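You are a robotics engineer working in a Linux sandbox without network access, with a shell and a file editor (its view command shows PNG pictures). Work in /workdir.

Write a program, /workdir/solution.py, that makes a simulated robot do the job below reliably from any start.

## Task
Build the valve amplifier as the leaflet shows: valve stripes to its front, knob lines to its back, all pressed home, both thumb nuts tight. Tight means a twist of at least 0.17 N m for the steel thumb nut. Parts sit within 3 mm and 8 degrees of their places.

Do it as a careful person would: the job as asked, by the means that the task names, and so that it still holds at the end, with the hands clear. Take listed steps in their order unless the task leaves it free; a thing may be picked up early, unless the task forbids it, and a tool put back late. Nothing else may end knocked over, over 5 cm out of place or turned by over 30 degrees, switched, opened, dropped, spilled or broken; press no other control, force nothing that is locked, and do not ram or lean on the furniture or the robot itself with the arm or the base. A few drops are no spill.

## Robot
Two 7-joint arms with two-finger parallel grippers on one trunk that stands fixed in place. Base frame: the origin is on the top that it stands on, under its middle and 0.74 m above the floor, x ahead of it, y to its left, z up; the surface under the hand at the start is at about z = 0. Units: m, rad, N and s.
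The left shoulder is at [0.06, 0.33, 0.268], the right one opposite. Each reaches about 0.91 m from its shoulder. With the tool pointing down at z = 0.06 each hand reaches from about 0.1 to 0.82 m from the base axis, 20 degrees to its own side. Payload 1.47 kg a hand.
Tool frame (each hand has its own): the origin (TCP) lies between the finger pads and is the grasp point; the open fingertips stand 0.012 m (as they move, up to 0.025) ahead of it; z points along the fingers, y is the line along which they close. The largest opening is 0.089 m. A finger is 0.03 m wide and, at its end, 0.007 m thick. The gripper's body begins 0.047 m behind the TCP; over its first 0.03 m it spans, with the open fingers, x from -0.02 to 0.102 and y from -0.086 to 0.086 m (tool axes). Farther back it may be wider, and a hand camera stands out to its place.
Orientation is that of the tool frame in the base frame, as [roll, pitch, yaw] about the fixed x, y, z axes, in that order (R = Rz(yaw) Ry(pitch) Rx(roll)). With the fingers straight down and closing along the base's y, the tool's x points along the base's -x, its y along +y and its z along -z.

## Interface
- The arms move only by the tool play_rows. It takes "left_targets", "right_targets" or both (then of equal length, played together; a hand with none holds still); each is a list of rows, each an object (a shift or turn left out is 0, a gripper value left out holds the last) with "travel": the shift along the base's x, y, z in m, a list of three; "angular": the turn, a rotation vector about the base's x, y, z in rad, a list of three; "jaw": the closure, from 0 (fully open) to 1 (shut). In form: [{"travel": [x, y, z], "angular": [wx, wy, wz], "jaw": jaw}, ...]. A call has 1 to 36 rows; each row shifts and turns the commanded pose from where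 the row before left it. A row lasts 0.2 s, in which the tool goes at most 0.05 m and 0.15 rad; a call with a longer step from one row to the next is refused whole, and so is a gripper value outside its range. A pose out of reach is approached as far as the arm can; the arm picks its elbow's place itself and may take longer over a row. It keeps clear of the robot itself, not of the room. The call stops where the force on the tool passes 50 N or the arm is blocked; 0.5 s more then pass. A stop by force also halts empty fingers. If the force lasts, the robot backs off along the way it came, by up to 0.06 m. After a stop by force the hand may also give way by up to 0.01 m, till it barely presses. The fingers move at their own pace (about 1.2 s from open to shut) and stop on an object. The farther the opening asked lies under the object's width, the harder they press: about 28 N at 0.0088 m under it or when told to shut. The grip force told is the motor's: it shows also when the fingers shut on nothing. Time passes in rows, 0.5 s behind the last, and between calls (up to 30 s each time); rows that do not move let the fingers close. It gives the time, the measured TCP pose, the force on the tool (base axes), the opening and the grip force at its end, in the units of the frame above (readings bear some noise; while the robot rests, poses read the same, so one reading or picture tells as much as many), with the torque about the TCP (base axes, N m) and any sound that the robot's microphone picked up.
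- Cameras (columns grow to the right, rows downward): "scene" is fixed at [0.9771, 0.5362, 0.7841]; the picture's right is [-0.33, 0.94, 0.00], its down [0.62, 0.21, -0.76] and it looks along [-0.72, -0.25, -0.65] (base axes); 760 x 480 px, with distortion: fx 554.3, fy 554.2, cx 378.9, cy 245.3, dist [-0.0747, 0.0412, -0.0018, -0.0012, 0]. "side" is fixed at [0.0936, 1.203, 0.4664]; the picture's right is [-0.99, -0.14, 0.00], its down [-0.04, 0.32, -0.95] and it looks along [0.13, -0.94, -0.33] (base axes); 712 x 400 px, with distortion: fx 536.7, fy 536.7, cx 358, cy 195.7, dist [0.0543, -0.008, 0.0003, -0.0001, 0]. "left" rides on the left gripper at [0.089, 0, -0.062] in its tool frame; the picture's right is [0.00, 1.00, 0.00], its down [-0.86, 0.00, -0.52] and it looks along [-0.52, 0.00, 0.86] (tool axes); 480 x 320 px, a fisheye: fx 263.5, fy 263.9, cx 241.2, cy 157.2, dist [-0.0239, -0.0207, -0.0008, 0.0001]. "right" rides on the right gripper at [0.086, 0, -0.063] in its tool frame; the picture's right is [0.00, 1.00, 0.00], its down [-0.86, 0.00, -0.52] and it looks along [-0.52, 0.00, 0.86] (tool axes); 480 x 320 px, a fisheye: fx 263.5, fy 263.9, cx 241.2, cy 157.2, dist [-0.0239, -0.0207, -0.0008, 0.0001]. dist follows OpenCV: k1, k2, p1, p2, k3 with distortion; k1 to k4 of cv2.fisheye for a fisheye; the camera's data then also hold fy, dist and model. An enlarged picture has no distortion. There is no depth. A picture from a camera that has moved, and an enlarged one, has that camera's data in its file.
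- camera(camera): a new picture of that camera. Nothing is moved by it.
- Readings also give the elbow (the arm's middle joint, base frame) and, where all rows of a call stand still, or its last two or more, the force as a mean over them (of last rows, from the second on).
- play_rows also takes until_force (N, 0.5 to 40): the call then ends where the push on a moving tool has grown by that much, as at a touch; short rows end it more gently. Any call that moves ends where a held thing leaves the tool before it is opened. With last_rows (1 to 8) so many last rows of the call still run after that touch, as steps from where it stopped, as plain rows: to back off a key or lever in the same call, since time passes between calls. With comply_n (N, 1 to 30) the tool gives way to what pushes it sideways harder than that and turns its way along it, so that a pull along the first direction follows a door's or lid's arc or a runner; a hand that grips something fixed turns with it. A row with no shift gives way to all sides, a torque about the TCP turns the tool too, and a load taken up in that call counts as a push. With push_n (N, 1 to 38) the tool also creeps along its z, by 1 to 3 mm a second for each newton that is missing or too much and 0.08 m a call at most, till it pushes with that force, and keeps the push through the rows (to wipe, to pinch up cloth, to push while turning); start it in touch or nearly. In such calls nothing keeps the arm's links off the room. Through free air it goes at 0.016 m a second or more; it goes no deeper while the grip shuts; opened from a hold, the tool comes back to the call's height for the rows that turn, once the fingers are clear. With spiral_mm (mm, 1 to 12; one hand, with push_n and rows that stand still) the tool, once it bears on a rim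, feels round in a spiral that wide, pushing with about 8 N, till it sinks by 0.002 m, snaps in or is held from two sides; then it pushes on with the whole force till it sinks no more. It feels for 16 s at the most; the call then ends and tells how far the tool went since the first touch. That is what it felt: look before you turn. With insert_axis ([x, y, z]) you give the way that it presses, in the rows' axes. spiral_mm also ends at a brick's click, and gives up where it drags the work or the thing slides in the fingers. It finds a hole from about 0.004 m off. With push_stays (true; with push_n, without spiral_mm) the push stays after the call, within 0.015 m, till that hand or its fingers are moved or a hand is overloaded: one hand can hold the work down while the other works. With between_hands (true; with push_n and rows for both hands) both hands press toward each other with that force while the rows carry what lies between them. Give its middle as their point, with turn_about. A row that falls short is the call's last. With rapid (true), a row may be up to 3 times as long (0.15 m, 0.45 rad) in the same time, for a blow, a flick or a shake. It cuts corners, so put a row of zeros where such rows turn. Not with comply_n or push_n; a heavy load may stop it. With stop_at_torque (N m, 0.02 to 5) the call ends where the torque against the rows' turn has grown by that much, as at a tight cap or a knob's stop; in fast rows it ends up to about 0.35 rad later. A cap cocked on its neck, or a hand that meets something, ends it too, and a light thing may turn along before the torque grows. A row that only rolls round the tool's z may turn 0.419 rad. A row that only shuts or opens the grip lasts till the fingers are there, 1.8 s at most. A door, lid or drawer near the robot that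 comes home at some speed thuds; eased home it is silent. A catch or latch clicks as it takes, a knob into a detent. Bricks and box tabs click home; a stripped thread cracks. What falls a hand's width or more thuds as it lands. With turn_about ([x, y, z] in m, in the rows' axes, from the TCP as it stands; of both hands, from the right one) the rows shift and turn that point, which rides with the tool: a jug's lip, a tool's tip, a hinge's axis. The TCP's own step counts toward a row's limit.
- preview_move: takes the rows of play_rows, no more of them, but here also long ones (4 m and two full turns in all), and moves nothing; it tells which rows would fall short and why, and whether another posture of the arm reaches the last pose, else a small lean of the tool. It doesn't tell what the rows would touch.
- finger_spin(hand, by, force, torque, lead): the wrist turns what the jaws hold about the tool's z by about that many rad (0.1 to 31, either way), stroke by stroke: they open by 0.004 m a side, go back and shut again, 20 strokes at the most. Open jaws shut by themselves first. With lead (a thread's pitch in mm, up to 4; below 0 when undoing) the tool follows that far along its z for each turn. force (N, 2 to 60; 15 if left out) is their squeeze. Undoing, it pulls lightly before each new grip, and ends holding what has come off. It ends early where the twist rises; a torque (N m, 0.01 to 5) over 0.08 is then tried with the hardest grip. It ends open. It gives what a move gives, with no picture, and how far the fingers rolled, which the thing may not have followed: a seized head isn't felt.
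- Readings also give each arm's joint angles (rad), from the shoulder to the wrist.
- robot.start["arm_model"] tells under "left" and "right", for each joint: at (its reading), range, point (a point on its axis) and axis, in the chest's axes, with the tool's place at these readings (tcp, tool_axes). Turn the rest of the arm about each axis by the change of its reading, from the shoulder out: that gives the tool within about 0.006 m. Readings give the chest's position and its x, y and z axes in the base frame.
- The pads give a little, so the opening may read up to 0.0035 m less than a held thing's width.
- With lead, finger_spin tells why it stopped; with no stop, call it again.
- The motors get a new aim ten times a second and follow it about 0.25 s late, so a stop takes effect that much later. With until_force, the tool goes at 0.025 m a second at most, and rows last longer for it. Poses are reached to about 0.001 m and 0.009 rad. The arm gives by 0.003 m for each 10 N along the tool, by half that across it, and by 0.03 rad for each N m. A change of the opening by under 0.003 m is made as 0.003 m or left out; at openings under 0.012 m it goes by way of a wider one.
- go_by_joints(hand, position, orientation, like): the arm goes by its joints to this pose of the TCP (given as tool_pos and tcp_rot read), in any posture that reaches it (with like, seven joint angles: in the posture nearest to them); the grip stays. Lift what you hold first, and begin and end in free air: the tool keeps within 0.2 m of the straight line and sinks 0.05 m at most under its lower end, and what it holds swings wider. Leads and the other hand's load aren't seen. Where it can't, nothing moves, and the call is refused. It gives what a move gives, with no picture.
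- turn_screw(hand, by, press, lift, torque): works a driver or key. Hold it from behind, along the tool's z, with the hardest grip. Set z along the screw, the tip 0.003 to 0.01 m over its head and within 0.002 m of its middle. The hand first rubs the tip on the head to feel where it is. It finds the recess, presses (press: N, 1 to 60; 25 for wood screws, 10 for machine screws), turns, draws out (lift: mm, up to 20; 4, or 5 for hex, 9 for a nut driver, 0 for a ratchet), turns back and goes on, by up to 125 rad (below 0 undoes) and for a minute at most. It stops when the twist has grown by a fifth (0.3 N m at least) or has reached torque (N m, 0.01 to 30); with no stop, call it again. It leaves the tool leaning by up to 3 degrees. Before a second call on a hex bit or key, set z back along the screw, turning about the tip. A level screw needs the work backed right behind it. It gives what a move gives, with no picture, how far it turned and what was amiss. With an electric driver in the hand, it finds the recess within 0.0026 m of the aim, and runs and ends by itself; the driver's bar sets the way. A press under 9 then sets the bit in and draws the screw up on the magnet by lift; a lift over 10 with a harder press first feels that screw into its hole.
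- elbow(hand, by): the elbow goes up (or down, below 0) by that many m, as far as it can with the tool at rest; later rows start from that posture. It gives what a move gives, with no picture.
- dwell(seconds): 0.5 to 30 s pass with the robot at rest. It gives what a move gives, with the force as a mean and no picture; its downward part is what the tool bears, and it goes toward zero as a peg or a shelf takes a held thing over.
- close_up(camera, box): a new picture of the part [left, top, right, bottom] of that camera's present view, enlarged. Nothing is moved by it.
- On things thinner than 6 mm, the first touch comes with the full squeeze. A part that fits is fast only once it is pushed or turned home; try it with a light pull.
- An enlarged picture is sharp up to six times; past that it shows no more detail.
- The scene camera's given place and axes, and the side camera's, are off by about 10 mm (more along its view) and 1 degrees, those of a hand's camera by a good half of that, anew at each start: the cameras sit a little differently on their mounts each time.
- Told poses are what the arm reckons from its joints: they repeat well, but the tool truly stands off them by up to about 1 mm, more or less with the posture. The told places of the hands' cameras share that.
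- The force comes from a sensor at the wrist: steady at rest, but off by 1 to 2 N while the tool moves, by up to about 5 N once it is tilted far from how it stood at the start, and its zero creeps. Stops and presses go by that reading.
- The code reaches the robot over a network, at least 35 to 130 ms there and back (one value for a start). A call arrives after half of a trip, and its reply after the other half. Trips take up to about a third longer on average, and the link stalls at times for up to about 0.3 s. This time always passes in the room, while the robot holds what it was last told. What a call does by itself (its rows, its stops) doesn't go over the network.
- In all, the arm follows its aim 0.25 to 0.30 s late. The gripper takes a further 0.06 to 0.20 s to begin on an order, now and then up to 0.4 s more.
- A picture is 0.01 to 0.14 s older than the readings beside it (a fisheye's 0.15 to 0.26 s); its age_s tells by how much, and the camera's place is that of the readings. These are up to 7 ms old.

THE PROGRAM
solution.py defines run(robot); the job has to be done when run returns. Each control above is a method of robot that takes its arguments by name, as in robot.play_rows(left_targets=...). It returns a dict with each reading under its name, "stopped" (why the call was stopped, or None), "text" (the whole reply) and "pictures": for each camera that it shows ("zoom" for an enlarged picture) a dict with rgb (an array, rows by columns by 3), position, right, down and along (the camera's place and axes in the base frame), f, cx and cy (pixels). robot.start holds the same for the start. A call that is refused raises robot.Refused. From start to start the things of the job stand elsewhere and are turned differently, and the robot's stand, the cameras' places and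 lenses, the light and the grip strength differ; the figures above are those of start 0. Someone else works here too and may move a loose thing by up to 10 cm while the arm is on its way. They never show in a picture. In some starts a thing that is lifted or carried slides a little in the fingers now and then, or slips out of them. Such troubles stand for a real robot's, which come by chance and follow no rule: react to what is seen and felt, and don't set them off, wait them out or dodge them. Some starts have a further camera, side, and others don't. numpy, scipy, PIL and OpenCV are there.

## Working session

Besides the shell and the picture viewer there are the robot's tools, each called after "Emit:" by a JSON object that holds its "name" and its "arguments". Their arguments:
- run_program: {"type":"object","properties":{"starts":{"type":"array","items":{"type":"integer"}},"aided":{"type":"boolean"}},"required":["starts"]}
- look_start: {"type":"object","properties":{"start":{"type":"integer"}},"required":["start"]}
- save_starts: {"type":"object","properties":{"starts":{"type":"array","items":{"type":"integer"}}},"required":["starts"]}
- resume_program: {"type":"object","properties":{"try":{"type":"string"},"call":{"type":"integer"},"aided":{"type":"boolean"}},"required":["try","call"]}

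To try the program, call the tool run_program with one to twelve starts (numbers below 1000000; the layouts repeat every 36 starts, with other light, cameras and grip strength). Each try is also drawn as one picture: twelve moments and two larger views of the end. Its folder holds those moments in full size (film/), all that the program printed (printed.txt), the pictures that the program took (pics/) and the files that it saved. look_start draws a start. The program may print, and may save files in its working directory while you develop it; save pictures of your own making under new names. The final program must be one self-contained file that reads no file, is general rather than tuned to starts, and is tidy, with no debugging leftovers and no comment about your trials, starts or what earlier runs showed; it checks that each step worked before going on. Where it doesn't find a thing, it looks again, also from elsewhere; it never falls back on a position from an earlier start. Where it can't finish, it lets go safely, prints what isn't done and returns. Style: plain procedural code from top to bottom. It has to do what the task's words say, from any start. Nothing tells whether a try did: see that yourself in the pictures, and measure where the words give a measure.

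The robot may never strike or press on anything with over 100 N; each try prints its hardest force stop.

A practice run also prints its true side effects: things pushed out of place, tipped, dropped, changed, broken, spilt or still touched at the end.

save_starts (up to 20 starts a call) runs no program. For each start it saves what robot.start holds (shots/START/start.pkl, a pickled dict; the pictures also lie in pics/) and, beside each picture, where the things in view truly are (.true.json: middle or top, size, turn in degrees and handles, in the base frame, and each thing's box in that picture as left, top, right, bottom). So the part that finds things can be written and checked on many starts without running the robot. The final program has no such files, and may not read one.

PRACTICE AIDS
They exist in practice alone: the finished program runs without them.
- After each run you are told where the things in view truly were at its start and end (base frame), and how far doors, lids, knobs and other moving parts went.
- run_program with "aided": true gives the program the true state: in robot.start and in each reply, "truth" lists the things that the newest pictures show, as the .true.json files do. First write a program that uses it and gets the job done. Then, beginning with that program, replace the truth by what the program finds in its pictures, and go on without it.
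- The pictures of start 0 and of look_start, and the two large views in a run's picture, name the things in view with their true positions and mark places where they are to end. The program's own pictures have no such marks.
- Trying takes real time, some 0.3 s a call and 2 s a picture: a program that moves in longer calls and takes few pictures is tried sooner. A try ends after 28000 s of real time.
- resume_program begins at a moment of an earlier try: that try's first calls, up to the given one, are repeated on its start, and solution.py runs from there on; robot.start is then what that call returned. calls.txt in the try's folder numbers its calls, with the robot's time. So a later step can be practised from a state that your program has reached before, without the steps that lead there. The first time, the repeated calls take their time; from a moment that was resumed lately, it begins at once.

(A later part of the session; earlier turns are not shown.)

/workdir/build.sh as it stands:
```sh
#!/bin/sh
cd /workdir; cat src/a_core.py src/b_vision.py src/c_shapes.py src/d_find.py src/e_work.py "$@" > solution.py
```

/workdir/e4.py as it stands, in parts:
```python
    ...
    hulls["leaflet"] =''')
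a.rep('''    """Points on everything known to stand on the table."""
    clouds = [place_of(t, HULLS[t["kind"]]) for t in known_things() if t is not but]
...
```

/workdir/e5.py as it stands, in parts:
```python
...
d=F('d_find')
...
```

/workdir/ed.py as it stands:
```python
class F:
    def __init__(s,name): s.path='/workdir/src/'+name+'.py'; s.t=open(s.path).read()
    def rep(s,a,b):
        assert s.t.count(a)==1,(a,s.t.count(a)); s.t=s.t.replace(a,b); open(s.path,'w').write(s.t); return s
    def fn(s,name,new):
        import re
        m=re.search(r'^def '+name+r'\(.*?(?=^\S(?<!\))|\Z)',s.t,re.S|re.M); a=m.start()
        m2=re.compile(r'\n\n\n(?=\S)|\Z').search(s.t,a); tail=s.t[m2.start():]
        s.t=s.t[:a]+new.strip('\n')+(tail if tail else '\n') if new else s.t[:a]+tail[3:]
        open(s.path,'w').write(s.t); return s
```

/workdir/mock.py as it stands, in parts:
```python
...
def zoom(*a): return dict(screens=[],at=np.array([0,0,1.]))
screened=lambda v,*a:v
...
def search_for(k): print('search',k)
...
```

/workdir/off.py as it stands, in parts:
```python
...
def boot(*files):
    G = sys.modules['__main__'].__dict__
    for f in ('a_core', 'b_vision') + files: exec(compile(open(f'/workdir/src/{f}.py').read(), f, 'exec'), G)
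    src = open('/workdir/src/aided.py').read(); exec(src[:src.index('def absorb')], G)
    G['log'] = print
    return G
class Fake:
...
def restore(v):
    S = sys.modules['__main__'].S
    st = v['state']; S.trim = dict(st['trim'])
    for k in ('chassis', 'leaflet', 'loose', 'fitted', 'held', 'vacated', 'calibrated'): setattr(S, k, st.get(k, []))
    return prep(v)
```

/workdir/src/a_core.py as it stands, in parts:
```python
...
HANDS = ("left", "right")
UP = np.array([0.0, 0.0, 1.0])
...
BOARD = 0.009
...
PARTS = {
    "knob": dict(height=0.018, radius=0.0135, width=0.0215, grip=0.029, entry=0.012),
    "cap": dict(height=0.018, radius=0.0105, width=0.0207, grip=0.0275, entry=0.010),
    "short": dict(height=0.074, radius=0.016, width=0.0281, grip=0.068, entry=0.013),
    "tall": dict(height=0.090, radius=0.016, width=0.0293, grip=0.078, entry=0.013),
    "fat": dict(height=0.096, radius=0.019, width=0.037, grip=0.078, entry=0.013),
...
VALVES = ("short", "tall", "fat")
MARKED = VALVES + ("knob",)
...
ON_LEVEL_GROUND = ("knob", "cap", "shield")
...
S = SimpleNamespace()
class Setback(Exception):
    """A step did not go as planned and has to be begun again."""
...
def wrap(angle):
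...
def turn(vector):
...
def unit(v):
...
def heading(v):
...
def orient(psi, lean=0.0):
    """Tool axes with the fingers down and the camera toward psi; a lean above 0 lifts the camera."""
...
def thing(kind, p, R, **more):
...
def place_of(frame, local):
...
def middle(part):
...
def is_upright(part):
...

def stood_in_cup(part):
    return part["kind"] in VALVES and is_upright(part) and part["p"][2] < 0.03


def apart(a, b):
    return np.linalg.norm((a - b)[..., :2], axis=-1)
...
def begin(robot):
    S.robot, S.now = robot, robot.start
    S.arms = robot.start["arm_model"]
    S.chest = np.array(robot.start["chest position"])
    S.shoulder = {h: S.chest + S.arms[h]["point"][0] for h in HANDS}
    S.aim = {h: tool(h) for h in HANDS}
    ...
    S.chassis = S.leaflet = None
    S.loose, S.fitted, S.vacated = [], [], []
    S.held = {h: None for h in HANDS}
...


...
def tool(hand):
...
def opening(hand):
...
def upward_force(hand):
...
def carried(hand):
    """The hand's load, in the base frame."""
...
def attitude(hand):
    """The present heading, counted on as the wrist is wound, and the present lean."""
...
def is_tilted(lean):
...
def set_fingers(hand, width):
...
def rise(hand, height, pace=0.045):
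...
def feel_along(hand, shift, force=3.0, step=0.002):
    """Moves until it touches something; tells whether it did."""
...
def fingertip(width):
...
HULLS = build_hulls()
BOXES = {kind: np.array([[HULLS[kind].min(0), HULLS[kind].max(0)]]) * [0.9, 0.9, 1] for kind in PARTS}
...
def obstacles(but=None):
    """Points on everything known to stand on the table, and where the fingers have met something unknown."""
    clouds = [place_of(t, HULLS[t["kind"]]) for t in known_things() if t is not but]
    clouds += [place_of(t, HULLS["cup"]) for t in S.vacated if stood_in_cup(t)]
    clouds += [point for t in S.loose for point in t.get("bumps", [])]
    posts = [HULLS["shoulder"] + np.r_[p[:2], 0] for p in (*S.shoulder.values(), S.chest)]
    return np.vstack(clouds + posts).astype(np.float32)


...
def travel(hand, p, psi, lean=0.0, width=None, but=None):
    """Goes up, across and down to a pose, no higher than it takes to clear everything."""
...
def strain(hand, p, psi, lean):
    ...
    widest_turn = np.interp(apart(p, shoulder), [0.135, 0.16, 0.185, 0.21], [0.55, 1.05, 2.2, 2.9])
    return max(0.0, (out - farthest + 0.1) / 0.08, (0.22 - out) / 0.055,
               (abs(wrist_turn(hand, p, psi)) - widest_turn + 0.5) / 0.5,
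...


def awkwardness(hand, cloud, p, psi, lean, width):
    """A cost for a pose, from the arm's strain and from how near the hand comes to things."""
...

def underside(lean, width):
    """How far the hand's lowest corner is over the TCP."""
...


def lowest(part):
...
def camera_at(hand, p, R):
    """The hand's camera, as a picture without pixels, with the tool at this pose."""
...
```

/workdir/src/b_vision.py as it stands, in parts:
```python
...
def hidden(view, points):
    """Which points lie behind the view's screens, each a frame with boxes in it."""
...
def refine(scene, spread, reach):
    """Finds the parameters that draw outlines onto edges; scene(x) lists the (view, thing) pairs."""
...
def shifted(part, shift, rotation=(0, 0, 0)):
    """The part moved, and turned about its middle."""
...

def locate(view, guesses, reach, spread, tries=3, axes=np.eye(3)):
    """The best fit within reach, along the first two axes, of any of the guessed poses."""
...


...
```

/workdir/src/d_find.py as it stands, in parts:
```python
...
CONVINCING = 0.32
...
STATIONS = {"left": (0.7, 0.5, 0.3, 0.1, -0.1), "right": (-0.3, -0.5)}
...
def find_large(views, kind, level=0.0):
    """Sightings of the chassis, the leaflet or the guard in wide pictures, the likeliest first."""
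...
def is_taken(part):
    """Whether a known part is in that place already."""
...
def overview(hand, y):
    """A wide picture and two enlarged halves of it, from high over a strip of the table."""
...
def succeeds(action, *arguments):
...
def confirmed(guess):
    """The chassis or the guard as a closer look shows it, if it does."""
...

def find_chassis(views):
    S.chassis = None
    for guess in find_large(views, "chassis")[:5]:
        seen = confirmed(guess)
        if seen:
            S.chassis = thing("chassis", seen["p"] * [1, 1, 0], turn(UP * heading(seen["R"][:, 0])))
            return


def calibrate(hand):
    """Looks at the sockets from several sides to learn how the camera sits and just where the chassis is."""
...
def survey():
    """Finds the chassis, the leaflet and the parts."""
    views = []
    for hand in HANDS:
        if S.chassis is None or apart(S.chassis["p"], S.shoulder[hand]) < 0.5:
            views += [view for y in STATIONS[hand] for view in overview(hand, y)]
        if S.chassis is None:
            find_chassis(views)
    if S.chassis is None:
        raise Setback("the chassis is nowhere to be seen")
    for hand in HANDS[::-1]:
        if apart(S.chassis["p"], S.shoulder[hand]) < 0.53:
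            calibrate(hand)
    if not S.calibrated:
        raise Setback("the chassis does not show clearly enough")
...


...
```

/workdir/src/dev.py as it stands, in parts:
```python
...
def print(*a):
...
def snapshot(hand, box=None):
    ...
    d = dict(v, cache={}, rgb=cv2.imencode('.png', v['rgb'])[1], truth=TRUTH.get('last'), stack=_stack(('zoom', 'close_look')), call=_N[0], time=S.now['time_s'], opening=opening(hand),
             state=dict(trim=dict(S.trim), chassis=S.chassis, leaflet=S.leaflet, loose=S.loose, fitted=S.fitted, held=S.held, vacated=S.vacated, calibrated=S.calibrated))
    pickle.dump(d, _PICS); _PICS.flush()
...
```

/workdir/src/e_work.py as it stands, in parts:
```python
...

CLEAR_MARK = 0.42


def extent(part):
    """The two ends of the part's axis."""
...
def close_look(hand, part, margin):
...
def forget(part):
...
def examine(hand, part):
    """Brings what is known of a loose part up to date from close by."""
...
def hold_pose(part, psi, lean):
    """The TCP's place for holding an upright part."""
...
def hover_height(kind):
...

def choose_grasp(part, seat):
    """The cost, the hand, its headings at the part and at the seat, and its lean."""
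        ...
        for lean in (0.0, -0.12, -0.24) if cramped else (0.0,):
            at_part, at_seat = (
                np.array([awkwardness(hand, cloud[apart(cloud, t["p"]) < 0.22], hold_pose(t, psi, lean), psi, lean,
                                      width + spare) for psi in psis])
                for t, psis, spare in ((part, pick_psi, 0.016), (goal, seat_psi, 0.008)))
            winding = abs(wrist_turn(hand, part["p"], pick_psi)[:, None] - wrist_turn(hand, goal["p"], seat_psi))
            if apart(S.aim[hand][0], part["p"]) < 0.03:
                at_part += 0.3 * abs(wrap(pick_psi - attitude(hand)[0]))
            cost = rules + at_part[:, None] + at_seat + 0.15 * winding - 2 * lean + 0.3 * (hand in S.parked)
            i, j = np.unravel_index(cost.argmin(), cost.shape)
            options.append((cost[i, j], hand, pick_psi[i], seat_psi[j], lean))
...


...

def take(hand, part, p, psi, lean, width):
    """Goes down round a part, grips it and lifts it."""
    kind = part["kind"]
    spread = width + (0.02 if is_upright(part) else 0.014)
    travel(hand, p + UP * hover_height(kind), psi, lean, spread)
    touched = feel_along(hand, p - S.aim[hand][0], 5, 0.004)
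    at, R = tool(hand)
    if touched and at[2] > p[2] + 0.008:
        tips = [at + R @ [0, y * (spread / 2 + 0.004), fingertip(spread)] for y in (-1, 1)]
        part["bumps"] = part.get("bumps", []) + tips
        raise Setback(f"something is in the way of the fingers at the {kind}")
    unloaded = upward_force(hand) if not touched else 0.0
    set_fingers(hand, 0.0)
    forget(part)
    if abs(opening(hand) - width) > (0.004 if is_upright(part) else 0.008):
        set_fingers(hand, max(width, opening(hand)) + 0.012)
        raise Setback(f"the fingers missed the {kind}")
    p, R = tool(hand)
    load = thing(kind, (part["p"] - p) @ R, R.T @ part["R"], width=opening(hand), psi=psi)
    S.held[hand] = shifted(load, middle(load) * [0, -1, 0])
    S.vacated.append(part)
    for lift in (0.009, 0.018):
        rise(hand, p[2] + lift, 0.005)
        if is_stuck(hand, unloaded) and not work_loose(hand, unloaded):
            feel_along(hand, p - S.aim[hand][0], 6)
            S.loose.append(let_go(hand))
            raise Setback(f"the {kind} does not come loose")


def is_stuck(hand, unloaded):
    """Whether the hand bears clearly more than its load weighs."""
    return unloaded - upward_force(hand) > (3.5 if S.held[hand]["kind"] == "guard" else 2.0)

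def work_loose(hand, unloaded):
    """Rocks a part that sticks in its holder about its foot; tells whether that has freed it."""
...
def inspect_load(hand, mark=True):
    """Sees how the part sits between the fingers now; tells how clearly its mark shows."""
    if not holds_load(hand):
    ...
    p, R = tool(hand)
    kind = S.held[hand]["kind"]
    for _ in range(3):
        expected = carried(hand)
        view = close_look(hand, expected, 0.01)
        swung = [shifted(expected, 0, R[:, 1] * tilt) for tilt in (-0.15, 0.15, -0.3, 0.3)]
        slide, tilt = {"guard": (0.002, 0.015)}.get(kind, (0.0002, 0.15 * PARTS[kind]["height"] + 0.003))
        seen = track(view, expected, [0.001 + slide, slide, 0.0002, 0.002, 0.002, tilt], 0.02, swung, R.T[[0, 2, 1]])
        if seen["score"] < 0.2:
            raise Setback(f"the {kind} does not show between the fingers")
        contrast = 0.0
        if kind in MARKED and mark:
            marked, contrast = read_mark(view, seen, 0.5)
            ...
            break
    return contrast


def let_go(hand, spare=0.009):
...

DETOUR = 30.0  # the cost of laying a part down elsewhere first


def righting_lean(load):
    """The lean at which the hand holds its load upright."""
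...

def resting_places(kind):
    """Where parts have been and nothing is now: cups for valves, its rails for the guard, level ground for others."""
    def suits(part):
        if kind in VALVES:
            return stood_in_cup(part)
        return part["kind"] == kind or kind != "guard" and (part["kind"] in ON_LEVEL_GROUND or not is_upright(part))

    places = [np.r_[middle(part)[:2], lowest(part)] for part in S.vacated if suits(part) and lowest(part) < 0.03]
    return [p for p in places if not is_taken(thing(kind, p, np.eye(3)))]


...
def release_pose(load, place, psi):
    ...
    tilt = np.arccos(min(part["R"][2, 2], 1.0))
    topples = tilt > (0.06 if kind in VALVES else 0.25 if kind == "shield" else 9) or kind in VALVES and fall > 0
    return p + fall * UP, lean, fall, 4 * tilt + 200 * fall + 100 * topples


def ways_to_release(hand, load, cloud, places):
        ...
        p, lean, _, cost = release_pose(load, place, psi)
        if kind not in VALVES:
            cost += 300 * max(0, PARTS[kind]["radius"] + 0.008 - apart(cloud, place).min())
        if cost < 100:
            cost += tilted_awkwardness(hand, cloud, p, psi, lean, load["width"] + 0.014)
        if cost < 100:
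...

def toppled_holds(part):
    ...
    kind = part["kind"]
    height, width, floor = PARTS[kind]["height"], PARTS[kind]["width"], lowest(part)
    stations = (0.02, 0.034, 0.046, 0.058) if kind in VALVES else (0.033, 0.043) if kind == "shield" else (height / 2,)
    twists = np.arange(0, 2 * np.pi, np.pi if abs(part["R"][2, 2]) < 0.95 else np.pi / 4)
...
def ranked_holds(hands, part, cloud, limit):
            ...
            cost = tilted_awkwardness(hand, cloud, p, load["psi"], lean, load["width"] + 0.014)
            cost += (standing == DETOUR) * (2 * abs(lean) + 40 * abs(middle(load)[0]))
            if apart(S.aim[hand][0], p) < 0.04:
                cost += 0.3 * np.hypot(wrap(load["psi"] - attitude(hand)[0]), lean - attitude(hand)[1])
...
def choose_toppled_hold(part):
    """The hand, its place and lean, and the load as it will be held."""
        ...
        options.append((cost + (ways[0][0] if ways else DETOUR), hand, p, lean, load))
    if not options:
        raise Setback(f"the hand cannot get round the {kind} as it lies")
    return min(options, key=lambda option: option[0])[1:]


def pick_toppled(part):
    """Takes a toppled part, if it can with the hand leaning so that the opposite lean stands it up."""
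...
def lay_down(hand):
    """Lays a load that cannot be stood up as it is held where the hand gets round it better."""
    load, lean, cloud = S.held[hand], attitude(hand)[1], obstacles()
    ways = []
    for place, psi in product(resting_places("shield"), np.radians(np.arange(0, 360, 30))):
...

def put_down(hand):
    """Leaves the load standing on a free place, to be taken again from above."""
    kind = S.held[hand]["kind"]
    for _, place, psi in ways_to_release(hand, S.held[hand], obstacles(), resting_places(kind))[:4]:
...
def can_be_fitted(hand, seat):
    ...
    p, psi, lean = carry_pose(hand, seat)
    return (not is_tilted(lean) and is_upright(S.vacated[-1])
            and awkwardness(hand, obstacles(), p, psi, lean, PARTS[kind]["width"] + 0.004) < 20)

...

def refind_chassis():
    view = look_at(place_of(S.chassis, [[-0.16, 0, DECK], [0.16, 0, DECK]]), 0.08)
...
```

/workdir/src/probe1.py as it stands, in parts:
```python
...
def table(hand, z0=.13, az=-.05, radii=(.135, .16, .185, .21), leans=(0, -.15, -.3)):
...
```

```bash
cd /workdir && cp -r src old/src_021 && cat > /tmp/e.py <<'E'
from ed import F
A=F('a_core')
A.rep('''    """Points on everything known to stand on the table, and where the fingers have met something unknown."""''','''    """Points on everything known to stand on the table."""''')
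A.rep('''    clouds += [place_of(t, HULLS["cup"]) for t in S.vacated if stood_in_cup(t)]
    clouds += [point for t in S.loose for point in t.get("bumps", [])]
''','''    clouds += [place_of(t, HULLS["cup"]) for t in S.cups]
''')
A.rep('''def stood_in_cup(part):
    return part["kind"] in VALVES and is_upright(part) and part["p"][2] < 0.03


''','')
A.rep('''    S.loose, S.fitted, S.vacated = [], [], []''','''    S.loose, S.fitted, S.vacated, S.cups = [], [], [], []''')
A.rep('''    return max(0.0, (out - farthest + 0.1) / 0.08, (0.22 - out) / 0.055,''','''    stretch = (out - farthest + 0.1) / 0.08
    return max(0.0, stretch + (stretch > 1), (0.22 - out) / 0.055,''')
A.rep('''def underside(lean, width):''','''def fingertips(p, psi, lean, width):
    return p + np.array([[0, y * (width / 2 + 0.004), fingertip(width)] for y in (-1, 1)]) @ orient(psi, lean).T


def rebuff(part, *pose):
    """A cost for putting the fingertips near where they have met something beside this part."""
    bumps = np.reshape(part.get("bumps", []), (-1, 1, 3))
    return 300 * np.maximum(0, 0.02 - apart(fingertips(*pose), bumps)).sum()


def underside(lean, width):''')

B=F('b_vision')
B.rep('''def locate(view, guesses''','''def triangulated(views, part):
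    """The pose that fits several pictures at once."""
    x = refine(lambda x: [(view, shifted(part, x[:3], x[3:])) for view in views], [0.005] * 3 + [0.15] * 3, 0.002)
    return shifted(part, x[:3], x[3:])


def locate(view, guesses''')

D=F('d_find')
D.rep('''    views = []
    for hand in HANDS:
        if S.chassis is None or apart(S.chassis["p"], S.shoulder[hand]) < 0.5:
            views += [view for y in STATIONS[hand] for view in overview(hand, y)]
        if S.chassis is None:
            find_chassis(views)
    if S.chassis is None:
        raise Setback("the chassis is nowhere to be seen")
    for hand in HANDS[::-1]:
        if apart(S.chassis["p"], S.shoulder[hand]) < 0.53:
            calibrate(hand)
''','''    views = [view for hand in HANDS for y in STATIONS[hand] for view in overview(hand, y)]
    find_chassis(views)
    for hand in HANDS[::-1]:
        if apart(S.chassis["p"], S.shoulder[hand]) < 0.66:
            calibrate(hand)
''')
D.fn('find_chassis','''
def find_chassis(views):
    for guess in find_large(views, "chassis")[:6]:
        seen = confirmed(guess)
        if seen:
            S.chassis = thing("chassis", seen["p"] * [1, 1, 0], turn(UP * heading(seen["R"][:, 0])))
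            return
    raise Setback("the chassis is nowhere to be seen")
''')

E=F('e_work')
E.rep('''            at_part, at_seat = (
                np.array([awkwardness(hand, cloud[apart(cloud, t["p"]) < 0.22], hold_pose(t, psi, lean), psi, lean,
                                      width + spare) for psi in psis])
                for t, psis, spare in ((part, pick_psi, 0.016), (goal, seat_psi, 0.008)))
''','''            at_part, at_seat = (np.array([hold_cost(hand, cloud, t, psi, lean, width + spare) for psi in psis])
                                for t, psis, spare in ((part, pick_psi, 0.016), (goal, seat_psi, 0.008)))
''')
E.rep('''            cost = rules + at_part[:, None] + at_seat + 0.15 * winding - 2 * lean + 0.3 * (hand in S.parked)
''','''            cost = rules + at_part[:, None] + np.minimum(at_seat, DETOUR) + 0.15 * winding
            cost += 0.5 * (hand in S.parked) - 2 * lean
''')
E.rep('''def choose_grasp(part, seat):''','''def hold_cost(hand, cloud, part, psi, lean, width):
    """How awkward it is to hold an upright part like this, and to keep it in view."""
    p = hold_pose(part, psi, lean)
    view = dict(camera_at(hand, p, orient(psi, lean)), screens=[(S.chassis, BOXES["chassis"])])
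    return (awkwardness(hand, cloud[apart(cloud, p) < 0.22], p, psi, lean, width) + rebuff(part, p, psi, lean, width)
            + 2 * hidden(view, middle(part)[None])[0])


def choose_grasp(part, seat):''')
E.rep('''CLEAR_MARK = 0.42
''','''CLEAR_MARK = 0.42
DETOUR = 30.0  # the cost of putting a part down elsewhere first
''')
E.rep('''DETOUR = 30.0  # the cost of laying a part down elsewhere first


''','')
E.fn('take','''
def take(hand, part, p, psi, lean, width):
    """Goes down round a part, grips it and lifts it."""
    kind = part["kind"]
    spread = width + (0.02 if is_upright(part) else 0.014)
    travel(hand, p + UP * hover_height(kind), psi, lean, spread)
    unloaded = upward_force(hand)
    if feel_along(hand, p - S.aim[hand][0], 5, 0.004) and tool(hand)[0][2] > p[2] + 0.008:
        part["bumps"] = part.get("bumps", []) + [fingertips(p, psi, lean, spread)]
        raise Setback(f"something is in the way of the fingers at the {kind}")
    set_fingers(hand, 0.0)
    forget(part)
    if abs(opening(hand) - width) > (0.004 if is_upright(part) else 0.008):
        set_fingers(hand, max(width, opening(hand)) + 0.012)
        raise Setback(f"the fingers missed the {kind}")
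    p, R = tool(hand)
    load = thing(kind, (part["p"] - p) @ R, R.T @ part["R"], width=opening(hand), psi=psi, lean=lean, setbacks=0)
    S.held[hand] = shifted(load, middle(load) * [0, -1, 0])
    S.vacated.append(part)
    if kind in VALVES and is_upright(part) and part["p"][2] < 0.03:
        note_cup(part["p"])
    for lift in (0.009, 0.018):
        rise(hand, p[2] + lift, 0.005)
        if is_stuck(hand, unloaded) and not work_loose(hand, unloaded):
            feel_along(hand, p - S.aim[hand][0], 6)
            S.loose.append(let_go(hand))
            raise Setback(f"the {kind} does not come loose")


def note_cup(p):
    S.cups = [cup for cup in S.cups if apart(cup["p"], p) > 0.02] + [thing("cup", p, np.eye(3))]
''')
E.rep('''        view = close_look(hand, expected, 0.01)
        swung''','''        view = close_look(hand, expected, 0.01)
        if hidden(dict(view, screens=[(S.chassis, BOXES["chassis"][-2:])]), extent(expected)).any():
            break
        swung''')
E.rep('''    kind = S.held[hand]["kind"]
    for _ in range(3):
        expected = carried(hand)''','''    kind = S.held[hand]["kind"]
    for _ in range(3):
        expected = carried(hand)''')
E.rep('''"""Sees how the part sits between the fingers now; tells how clearly its mark shows."""''','''"""Sees how the part sits between the fingers now, unless a post hides it."""''')
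E.rep('''        contrast = 0.0
        if kind in MARKED and mark:''','''        if kind in MARKED and mark:''')
E.rep('''            break
    return contrast
''','''            break
''')
E.fn('resting_places','''
def resting_places(kind):
    """Where parts have been and nothing is now: cups for valves, its rails for the guard, level ground for others."""
    def suits(part):
        return part["kind"] == kind or kind != "guard" and (part["kind"] in ON_LEVEL_GROUND or not is_upright(part))

    places = [np.r_[middle(part)[:2], lowest(part)] for part in S.vacated if suits(part) and lowest(part) < 0.03]
    places = [cup["p"] for cup in S.cups] if kind in VALVES else places
    return [p for p in places if not is_taken(thing(kind, p, np.eye(3)))]
''')
E.rep('''    topples = tilt > (0.06 if kind in VALVES else 0.25 if kind == "shield" else 9) or kind in VALVES and fall > 0
    return p + fall * UP, lean, fall, 4 * tilt + 200 * fall + 100 * topples
''','''    topples = tilt > (0.12 if kind in VALVES else 0.25 if kind == "shield" else 9) or kind in VALVES and fall > 0
    return p + fall * UP, lean, fall, (40 if kind in VALVES else 4) * tilt + 200 * fall + 100 * topples
''')
E.rep('''        if kind not in VALVES:
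            cost += 300 * max(0, PARTS[kind]["radius"] + 0.008 - apart(cloud, place).min())
''','''        if kind not in VALVES:
            cost += 300 * max(0, PARTS[kind]["radius"] + 0.008 - apart(cloud, place).min())
            cost += 20 * max(0, apart(place, S.chassis["p"]) - 0.35)
''')
E.rep('''PARTS[kind]["width"], lowest(part)
''','''PARTS[kind]["width"], max(lowest(part), 0.0)
''')
E.rep('''            cost += (standing == DETOUR) * (2 * abs(lean) + 40 * abs(middle(load)[0]))
''','''            cost += (standing == DETOUR) * (2 * abs(lean) + 40 * abs(middle(load)[0])) + 0.5 * (hand in S.parked)
            cost += min(rebuff(part, p, load["psi"], lean, load["width"] + 0.014), 60)
''')
E.rep('''    if not options:
        raise Setback(f"the hand cannot get round the {kind} as it lies")''','''    if not options:
        forget(part)
        raise Setback(f"the hand cannot get round the {kind} as it lies")''')
E.fn('pick_toppled','''
def find_cups(view, part):
    """Notes the empty cups that stand beside a toppled part."""
    height, across = PARTS[part["kind"]]["height"], unit(np.cross(UP, part["R"][:, 2]))
    for along, aside in product(np.arange(0, height + 0.015, 0.025), (-0.036, 0.036)):
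        guess = thing("cup", (place_of(part, along * UP) + aside * across) * [1, 1, 0] + BOARD * UP, np.eye(3))
        cup = locate(view, [guess], 0.015, [0.002, 0.002, 0.0005, 0, 0, 0], 2)
        if cup["proof"] > CONVINCING:
            note_cup(cup["p"])


def pick_toppled(part):
    """Takes a toppled part, if it can with the hand leaning so that the opposite lean stands it up."""
    hand, p, lean, load = choose_toppled_hold(part)
    for _ in range(4):
        across, views = orient(load["psi"])[:, 1], []
        for aside in (0.04 * np.sign(across @ (S.shoulder[hand] - p)), 0.0):
            hover = p + UP * hover_height(part["kind"]) + aside * across
            travel(hand, hover, load["psi"], lean, load["width"] + 0.02)
            views.append(examine(hand, part))
        part.update(triangulated(views, part))
        if part["kind"] in VALVES:
            find_cups(screened(zoom(hand, extent(part), 0.05)), part)
        viewer, spot = hand, p
        hand, p, lean, load = choose_toppled_hold(part)
        if hand == viewer and apart(p, spot) < 0.03 and abs(wrap(load["psi"] - attitude(hand)[0])) < 0.3:
            part.update(p=p + orient(load["psi"], lean) @ load["p"], R=orient(load["psi"], lean) @ load["R"])
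            return take(hand, part, p, load["psi"], lean, load["width"])
    raise Setback(f"the {part['kind']} does not lie still")
''')
E.rep('''    load, lean, cloud = S.held[hand], attitude(hand)[1], obstacles()
    ways = []''','''    load, cloud = S.held[hand], obstacles()
    lean, ways = load["lean"], []''')
E.rep('''    return (not is_tilted(lean) and is_upright(S.vacated[-1])
''','''    return (not is_tilted(lean) and is_upright(S.vacated[-1]) and S.held[hand]["setbacks"] < 3
''')
E.rep('''            let_go(hand)
        if hand not in S.parked:''','''            let_go(hand)
        elif S.held[hand]:
            S.held[hand]["setbacks"] += 1
        if hand not in S.parked:''')
E
python /tmp/e.py && grep -n "inspect_load" src/e_work.py | head -20; sed -i 's/vacated=S.vacated, calibrated/vacated=S.vacated, cups=S.cups, calibrated/' src/dev.py; sed -i "s/'vacated', 'calibrated')/'vacated', 'calibrated', 'cups')/" off.py; cat mock.py | head -70
```

```text
193:def inspect_load(hand, mark=True):
401:    inspect_load(hand, False)
484:        inspect_load(hand)
501:        inspect_load(hand)
510:        inspect_load(hand)
"""kinematic mock with truth perception: exercises the flow's logic and the planners"""
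from off import *
import json
boot('c_shapes','d_find','e_work')
def layout(s):
    T={}
    for f in glob.glob(f'shots/{s}/pics/*.true.json'):
        d=json.load(open(f)); d=d if isinstance(d,list) else d.get('things') or d.get('truth')
        for t in true_things(d): T[t['kind'],tuple(t['p'].round(2))]=t
    return list(T.values())
class Mock(Fake):
    def __init__(s): s.start=start(RUNS[0]); s.now=dict(s.start); s.t=0
    def put(s,h,p,R):
        s.now=dict(s.now,text='heard: snap' if s.snap else '',stopped=s.stop); s.now[h+'_tool_pos']=list(p); s.now[h+'_tcp_rot']=Rotation.from_matrix(R).as_euler('xyz')
        psi=heading(R[:,1])+np.pi/2; lean=np.arctan2(R[:,2]@compass(psi),-R[2,2]); q,ok=posture(h,p,psi,lean); s.now[h+'_joint angles']=list(q)

        return s.now
    def go_by_joints(s,hand,position,orientation,like): s.snap=s.stop=None; s.t+=4; return s.put(hand,np.array(position),Rotation.from_euler('xyz',orientation).as_matrix())
    def finger_spin(s,**k): return dict(stopped='torque',text='')
    def play_rows(s,**k):
        h='left' if 'left_targets' in k else 'right'; p,R=S.aim[h]; s.snap='push_n' in k; s.stop=None; rows=k[h+'_targets']; s.t+=.5+.2*len(rows); assert 1<=len(rows)<=36; json.dumps(k)
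        for r in rows:
            assert np.linalg.norm(r.get('travel',0))<=.05 and np.linalg.norm(r.get('angular',0))<=.15
            p,R=p+r.get('travel',0.),turn(r.get('angular',np.zeros(3)))@R
            if 'jaw' in r: s.now[h+'_gripper_width']=(1-r['jaw'])*OPEN if r['jaw']<1 else s.w if s.kind else 0
        if 'until_force' in k and S.held[h]: p=p+UP*(.008 if s.caller()=='lower_onto' else .006); s.stop='touch'
        return s.put(h,p,R)
    def caller(s):
        import traceback; return traceback.extract_stack()[-6].name
def zoom(*a): return dict(screens=[],at=np.array([0,0,1.]))
screened=lambda v,*a:v
def examine(h,p): S.robot.kind=p['kind']
_take=take
def take(h,part,p,psi,lean,w): S.robot.w=w; return _take(h,part,p,psi,lean,w)
read_mark=lambda v,p,*a:(p,1.)
inspect_load=lambda *a:1.
recheck_chassis=lambda *a:S.chassis
aim_at_stud=lambda *a:None
track=locate=lambda v,p,*a:dict(p[0] if isinstance(p,list) else p,score=1.)
def search_for(k): print('search',k)
def say(name,fmt):
    f=globals()[name]
    def w(*a):
        t=time.time(); r=f(*a); fmt(r,time.time()-t,*a); return r
    globals()[name]=w
def setup(s):
    R=Mock(); R.kind=None; begin(R); T=layout(s)
    S.chassis=[t for t in T if t['kind']=='chassis'][0]; S.leaflet=([t for t in T if t['kind']=='leaflet']+[None])[0]; S.loose=[t for t in T if t['kind'] in PARTS]
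    if s==24:
        t=[t for t in S.loose if t['tilt']>30][0]; t.update(shifted(t,0,UP*(np.radians(164)-heading(t['R'][:,2]))))
    S.vacated=[thing('tall',{16:[.215,.545,.01],24:[.36,.5,.01]}[s],np.eye(3))] if s in (16,24) else []
    S.calibrated=[h for h in HANDS if apart(S.chassis['p'],S.shoulder[h])<.53]; return R
if __name__=='__main__':
  say('take',lambda r,t,h,part,p,psi,lean,w:print(f"{h[0]}:{part['kind']} {np.degrees(wrist_turn(h,p,psi)):.0f}/{lean:.2f}",end=' '))
  say('lower_onto',lambda r,t,h,seat:print(f"-> {np.degrees(wrist_turn(h,S.aim[h][0],attitude(h)[0])):.0f} c{awkwardness(h,obstacles(),S.aim[h][0],*attitude(h),opening(h)+.008):.1f} |",end=' '))
  say('choose_toppled_hold',lambda r,t,p:print(f"\n  HOLD lean {r[2]} w {r[3]['width']} mid {middle(r[3]).round(3)} stand {release_pose(r[3], np.zeros(3), 0.)[3]:.1f} {t:.1f}s",end=' '))
  say('put_down',lambda r,t,h:print(f"PUT {S.loose[-1]['p'].round(2)} {np.degrees(wrist_turn(h,S.aim[h][0],attitude(h)[0])):.0f}/{attitude(h)[1]:.2f} {t:.1f}s"))
  for s in map(int,sys.argv[1:]):
    R=setup(s); t0=time.time(); print('==',s)
    try:
        for step in STEPS: carry_out(*step); S.fitted.append(step)
    except Setback as e: print('STOP',e)
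    print('\n cpu %.0f sim %.0f'%(time.time()-t0,R.t))
```

```bash
cd /workdir && cat > /tmp/e.py <<'E'
from ed import F
E=F('e_work')
E.rep('''            else:
                put_down(hand)
        except''','''            else:
                put_down(hand) if S.held[hand]["setbacks"] < 6 else lay_down(hand)
        except''')
E.rep('''        if S.held[hand]:
            succeeds(put_down, hand)
''','''        for leave in (put_down, lay_down):
            if S.held[hand]:
                succeeds(leave, hand)
''')
t=open('mock.py').read()
t=t.replace("S.vacated=[thing('tall',{16:[.215,.545,.01],24:[.36,.5,.01]}[s],np.eye(3))] if s in (16,24) else []","S.cups=[thing('cup',{16:[.215,.545,.01],24:[.365,.495,.01]}[s],np.eye(3))] if s in (16,24) else []")
t=t.replace("<.53]","<.66]").replace("def search_for(k)","triangulated=lambda v,p:p\nfind_cups=lambda *a:None\ndef search_for(k)")
open('mock.py','w').write(t)
E
python /tmp/e.py; export OMP_NUM_THREADS=1; (python mock.py 16 24 0 5 10 19 > /tmp/m1.txt 2>&1 &  python mock.py 15 21 28 8 11 > /tmp/m2.txt 2>&1; wait); cat /tmp/m1.txt /tmp/m2.txt | cut -c1-520
```

```text
== 16
l:knob -12/-0.12 -> -41 c2.3 | l:knob 87/-0.12 -> -4 c2.1 | l:knob 149/-0.12 -> 13 c1.8 | l:cap 41/0.00 -> 41 c1.8 | l:short 96/0.00 -> 101 c1.3 | l:short 47/0.00 -> 124 c0.0 | l:shield -74/0.00 -> -79 c1.8 | l:shield -63/0.00 -> -66 c1.8 | l:tall 65/0.00 -> 127 c0.0 | 
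  HOLD lean -0.34 w 0.0293 mid [0.025 0.    0.006] stand 101.6 0.4s 
  HOLD lean -0.34 w 0.0293 mid [0.025 0.    0.006] stand 101.6 0.4s l:tall 26/-0.34 PUT [ 0.26 -0.05  0.02] 90/-0.34 0.4s

  HOLD lean -0.48 w 0.0293 mid [ 0.012 -0.     0.01 ] stand 0.0 2.5s 
  HOLD lean -0.48 w 0.0293 mid [ 0.012 -0.     0.01 ] stand 0.0 2.6s l:tall 87/-0.48 PUT [0.36 0.5  0.01] 103/1.11 0.3s
l:tall -20/0.00 -> -92 c0.0 | l:fat 106/0.00 -> 137 c0.0 | l:guard 63/0.00 -> 107 c0.0 | l:nut -14/0.00 -> -18 c2.3 | l:nut 43/0.00 -> 43 c2.3 | 
 cpu 17 sim 458
== 24
l:knob 26/-0.12 -> 16 c2.3 | l:knob 86/-0.12 -> 13 c1.9 | l:knob -89/0.00 -> 27 c1.5 | l:cap 40/0.00 -> 41 c1.8 | l:short 96/0.00 -> 114 c1.3 | l:short 17/0.00 -> 107 c0.0 | l:shield -110/0.00 -> -106 c1.8 | l:shield -90/0.00 -> -93 c1.8 | l:tall 66/0.00 -> 138 c0.0 | 
  HOLD lean 0.0 w 0.0293 mid [-0.025  0.     0.01 ] stand 139.5 0.5s 
  HOLD lean 0.0 w 0.0293 mid [-0.025  0.     0.01 ] stand 139.5 0.5s l:tall -37/0.00 PUT [ 0.34 -0.03  0.02] 54/0.00 0.6s

  HOLD lean -0.48 w 0.0293 mid [-0.009 -0.     0.021] stand 0.0 2.8s 
  HOLD lean -0.6 w 0.0293 mid [ 0.003 -0.     0.016] stand 0.0 2.7s l:tall -123/-0.60 PUT [0.36 0.5  0.01] -91/0.99 0.3s
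l:tall 142/0.00 -> -92 c0.9 | l:fat 106/0.00 -> 145 c0.1 | l:guard 62/0.00 -> 118 c0.0 | l:nut -15/0.00 -> -6 c2.3 | l:nut -128/0.00 -> -130 c2.3 | 
 cpu 17 sim 451
== 0
l:knob 26/-0.12 -> 15 c2.8 | l:knob 86/-0.12 -> 14 c2.2 | l:knob -71/0.00 -> -81 c1.9 | l:cap -70/0.00 -> -67 c1.8 | l:short 95/0.00 -> 114 c1.3 | l:short 16/0.00 -> 108 c0.0 | l:shield 38/0.00 -> 84 c1.8 | l:shield -86/0.00 -> -82 c1.8 | l:tall 65/0.00 -> 140 c0.0 | l:tall 65/0.00 -> 149 c0.3 | l:fat 106/0.00 -> 147 c0.2 | l:guard 62/0.00 -> 120 c0.0 | l:nut -5/0.00 -> -7 c2.3 | l:nut 49/0.00 -> 51 c2.3 | 
 cpu 9 sim 368
== 5
r:knob -89/0.00 -> -92 c1.4 | r:knob 56/0.00 -> -7 c1.4 | r:knob 98/0.00 -> 119 c1.4 | r:cap 133/0.00 -> 131 c1.8 | l:short -25/0.00 -> -21 c0.2 | l:short -145/0.00 -> -58 c0.0 | l:shield -53/0.00 -> -51 c1.8 | 
  HOLD lean -0.48 w 0.0384 mid [-0.008 -0.     0.017] stand 0.0 3.9s 
  HOLD lean -0.48 w 0.0384 mid [-0.008 -0.     0.017] stand 0.0 3.9s l:shield 120/-0.48 PUT [0.46 0.13 0.  ] -119/1.09 0.7s
l:shield -128/0.00 -> -58 c1.8 | l:tall -114/0.00 -> -45 c0.0 | l:tall -103/0.00 -> -52 c0.0 | l:fat -53/0.00 -> -40 c1.0 | r:guard 16/0.00 -> 55 c0.0 | r:nut -46/0.00 -> -49 c2.3 | r:nut -18/0.00 -> -13 c2.3 | 
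 cpu 17 sim 420
== 10
l:knob -29/0.00 -> -35 c1.9 | l:knob 80/0.00 -> 10 c1.5 | l:knob -108/0.00 -> -57 c1.4 | l:cap -55/0.00 -> -54 c1.8 | l:short 104/0.00 -> 114 c1.3 | l:short 22/0.00 -> 106 c0.0 | l:shield -104/0.00 -> -106 c1.8 | 
  HOLD lean -0.34 w 0.066 mid [-0.   -0.    0.01] stand 106.3 0.9s 
  HOLD lean -0.34 w 0.066 mid [-0.   -0.    0.01] stand 106.3 0.9s l:shield -2/-0.34 PUT [ 0.35 -0.06  0.03] 51/-0.34 0.7s

  HOLD lean -0.48 w 0.0384 mid [0.001 0.    0.012] stand 0.0 3.4s 
  HOLD lean -0.48 w 0.0384 mid [0.001 0.    0.012] stand 0.0 3.6s l:shield -38/-0.48 PUT [ 0.35 -0.09  0.01] -96/1.09 0.6s
l:shield -95/0.00 -> -94 c1.8 | l:tall 69/0.00 -> 136 c0.0 | l:tall 74/0.00 -> 145 c0.1 | l:fat 111/0.00 -> 142 c0.0 | l:guard 58/0.00 -> 116 c0.0 | l:nut -9/0.00 -> -5 c2.3 | l:nut 46/0.00 -> 47 c2.3 | 
 cpu 19 sim 447
== 19
l:knob 26/-0.12 -> 8 c2.6 | l:knob 86/-0.12 -> 7 c2.3 | l:knob 153/-0.12 -> -26 c1.9 | l:cap -120/0.00 -> -121 c1.8 | l:short 96/0.00 -> 109 c1.3 | l:short -8/0.00 -> -107 c0.0 | l:shield -110/0.00 -> -111 c1.8 | l:shield -95/0.00 -> -97 c1.8 | l:tall 65/0.00 -> 135 c0.0 | l:tall 66/0.00 -> 145 c0.1 | l:fat 106/0.00 -> 143 c0.1 | l:guard 62/0.00 -> 115 c0.0 | l:nut -15/0.00 -> -12 c2.3 | l:nut 47/0.00 -> 49 c2.3 | 
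 cpu 10 sim 376
== 15
r:knob 20/0.00 -> 5 c1.4 | r:knob -129/0.00 -> -42 c1.4 | r:knob 3/0.00 -> -39 c1.4 | r:cap -28/0.00 -> -31 c1.8 | l:short -24/0.00 -> -45 c0.2 | l:short -143/0.00 -> -79 c0.0 | l:shield -53/0.00 -> -55 c1.8 | l:shield -30/0.00 -> -29 c1.8 | l:tall -112/0.00 -> -64 c0.0 | l:tall -100/0.00 -> -70 c0.0 | l:fat -81/0.00 -> -87 c2.4 | r:guard 15/0.00 -> 39 c0.0 | r:nut 123/0.00 -> 119 c2.3 | r:nut -39/0.00 -> -35 c2.3 | 
 cpu 9 sim 376
== 21
l:knob 26/-0.12 -> 6 c1.8 | l:knob 96/0.00 -> 12 c2.0 | l:knob 49/0.00 -> 26 c1.5 | l:cap 40/0.00 -> 42 c1.8 | l:short 96/0.00 -> 107 c1.3 | l:short 17/0.00 -> 99 c0.0 | 
  HOLD lean -0.48 w 0.0384 mid [ 0.001 -0.     0.012] stand 0.0 3.1s 
  HOLD lean -0.48 w 0.0384 mid [ 0.001 -0.     0.012] stand 0.0 3.1s l:shield 44/-0.48 PUT [ 0.3  -0.09  0.01] -89/1.09 0.4s
l:shield -88/0.00 -> -83 c1.8 | 
  HOLD lean -0.34 w 0.0384 mid [-0.009  0.     0.014] stand 0.0 4.3s 
  HOLD lean -0.34 w 0.0384 mid [-0.009  0.     0.014] stand 0.0 4.5s l:shield -1/-0.34 PUT [ 0.3  -0.09  0.01] -90/1.23 0.6s
l:shield -89/0.00 -> -91 c1.8 | l:tall 65/0.00 -> 130 c0.0 | l:tall 76/0.00 -> 150 c0.4 | l:fat 106/0.00 -> 138 c0.0 | l:guard -118/0.00 -> -70 c0.0 | l:nut -15/0.00 -> -12 c2.3 | l:nut 39/0.00 -> 44 c2.3 | 
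 cpu 26 sim 453
== 28
l:knob -69/0.00 -> -66 c1.4 | l:knob -30/0.00 -> -94 c1.4 | l:knob -77/0.00 -> -83 c1.4 | l:cap -75/0.00 -> -72 c1.8 | l:short 94/0.00 -> 121 c1.3 | l:short 16/0.00 -> 111 c0.0 | l:shield -58/0.00 -> -59 c1.8 | l:shield -75/0.00 -> -79 c1.8 | l:tall 63/0.00 -> 140 c0.0 | l:tall 67/0.00 -> 147 c0.2 | l:fat 103/0.00 -> 144 c0.1 | l:guard 58/0.00 -> 120 c0.0 | l:nut 1/0.00 -> 3 c2.3 | l:nut 50/0.00 -> 48 c2.3 | 
 cpu 8 sim 368
== 8
l:knob 105/-0.12 -> 21 c3.3 | l:knob 6/-0.12 -> 20 c2.3 | l:knob -101/0.00 -> -106 c1.8 | l:cap -130/0.00 -> -133 c1.8 | l:short 93/0.00 -> 118 c1.5 | l:short 15/0.00 -> 112 c0.0 | l:shield -18/0.00 -> -62 c1.9 | l:shield -46/0.00 -> -48 c1.8 | l:tall 63/0.00 -> 143 c0.1 | l:tall 64/0.00 -> 153 c0.6 | l:fat 104/0.00 -> 150 c0.4 | l:guard -118/0.00 -> -57 c0.0 | l:nut -5/0.00 -> -3 c2.5 | l:nut 57/0.00 -> 54 c2.3 | 
 cpu 10 sim 373
== 11
l:knob 28/-0.12 -> 5 c2.7 | l:knob 118/-0.24 -> 34 c2.5 | l:knob 41/-0.12 -> 21 c1.9 | l:cap -108/0.00 -> -112 c1.8 | l:short 94/0.00 -> 107 c1.3 | l:short 16/0.00 -> 100 c0.0 | l:shield -49/0.00 -> -73 c1.8 | l:shield -108/0.00 -> -110 c1.8 | l:tall 64/0.00 -> 133 c0.0 | l:tall 64/0.00 -> 144 c0.1 | l:fat 105/0.00 -> 143 c0.1 | l:guard 64/0.00 -> 113 c0.0 | l:nut -13/0.00 -> -14 c2.3 | l:nut 51/0.00 -> 48 c2.3 | 
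 cpu 10 sim 376
```

```bash
cd /workdir && cat > s2.py <<'E'
from off import *
boot('c_shapes','d_find','e_work')
for run,calls in (('021_start124',(273,)),('021_start96',(267,273,286,323,325)),('015_start52',None),('015_start60',None),('017_start88',None)):
    begin(Fake(run))
    V=load(run,lambda d:(d['call'] in calls) if calls else 'pick_toppled' in d['stack'])
    for v in V[:5]:
        v=restore(v); S.cups=[]
        parts=[t for t in S.loose if t['kind']=='tall' and not is_upright(t)]
        if not parts: continue
        part=parts[0]
        height, across = PARTS[part["kind"]]["height"], unit(np.cross(UP, part["R"][:, 2]))
        t0=time.time(); out=[]
        view=screened(v)
        for along, aside in product(np.arange(0, height + 0.015, 0.025), (-0.036, 0.036)):
            guess = thing("cup", (place_of(part, along * UP) + aside * across) * [1, 1, 0] + BOARD * UP, np.eye(3))
            cup = locate(view, [guess], 0.015, [0.002, 0.002, 0.0005, 0, 0, 0], 2)
            out.append((round(cup['score'],2),round(cup['proof'],2),cup['p'].round(3).tolist()))
        print(run,v['call'],sorted(out)[::-1][:4],round(time.time()-t0,1))
E
python s2.py | sed 's/np.float[0-9]*//g'
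```

```text
021_start124 273 [((0.6), (0.42), [0.214, 0.545, 0.009]), ((0.49), (0.45), [0.289, 0.546, 0.01]), ((0.36), (0.16), [0.29, 0.48, 0.009]), ((0.2), (0.08), [0.291, 0.55, 0.01])] 0.4
021_start96 267 [((0.6), (0.55), [0.361, 0.5, 0.009]), ((0.59), (0.55), [0.361, 0.5, 0.009]), ((0.3), (0.24), [0.375, 0.491, 0.009]), ((0.17), (0.14), [0.346, 0.427, 0.009])] 0.2
021_start96 273 [((0.63), (0.53), [0.361, 0.499, 0.009]), ((0.63), (0.53), [0.361, 0.499, 0.009]), ((0.31), (0.24), [0.376, 0.491, 0.009]), ((0.2), (0.12), [0.347, 0.425, 0.009])] 0.2
021_start96 286 [((0.12), (0.06), [0.18, 0.007, 0.009]), ((0.12), (0.04), [0.254, -0.07, 0.009]), ((0.12), (0.03), [0.254, -0.07, 0.009]), ((0.11), (0.06), [0.179, -0.077, 0.009])] 0.3
021_start96 323 [((0.14), (0.07), [0.395, 0.617, 0.009]), ((0.14), (0.06), [0.441, 0.59, 0.009]), ((0.11), (0.03), [0.466, 0.565, 0.009]), ((0.11), (0.02), [0.441, 0.571, 0.009])] 0.2
021_start96 325 [((0.18), (0.05), [0.424, 0.574, 0.009]), ((0.14), (0.08), [0.436, 0.492, 0.009]), ((0.14), (0.06), [0.369, 0.524, 0.009]), ((0.11), (0.06), [0.422, 0.591, 0.009])] 0.3
017_start88 324 [((0.6), (0.39), [0.216, 0.546, 0.009]), ((0.55), (0.46), [0.291, 0.547, 0.01]), ((0.33), (0.23), [0.217, 0.541, 0.009]), ((0.3), (0.08), [0.29, 0.481, 0.009])] 0.3
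```

```bash
cd /workdir && ./build.sh && python lint.py; ./build.sh src/dev.py
```

```text
unused: ['lathe', 'millimetres']
long lines: [451, 905, 961, 1449, 1678]
```

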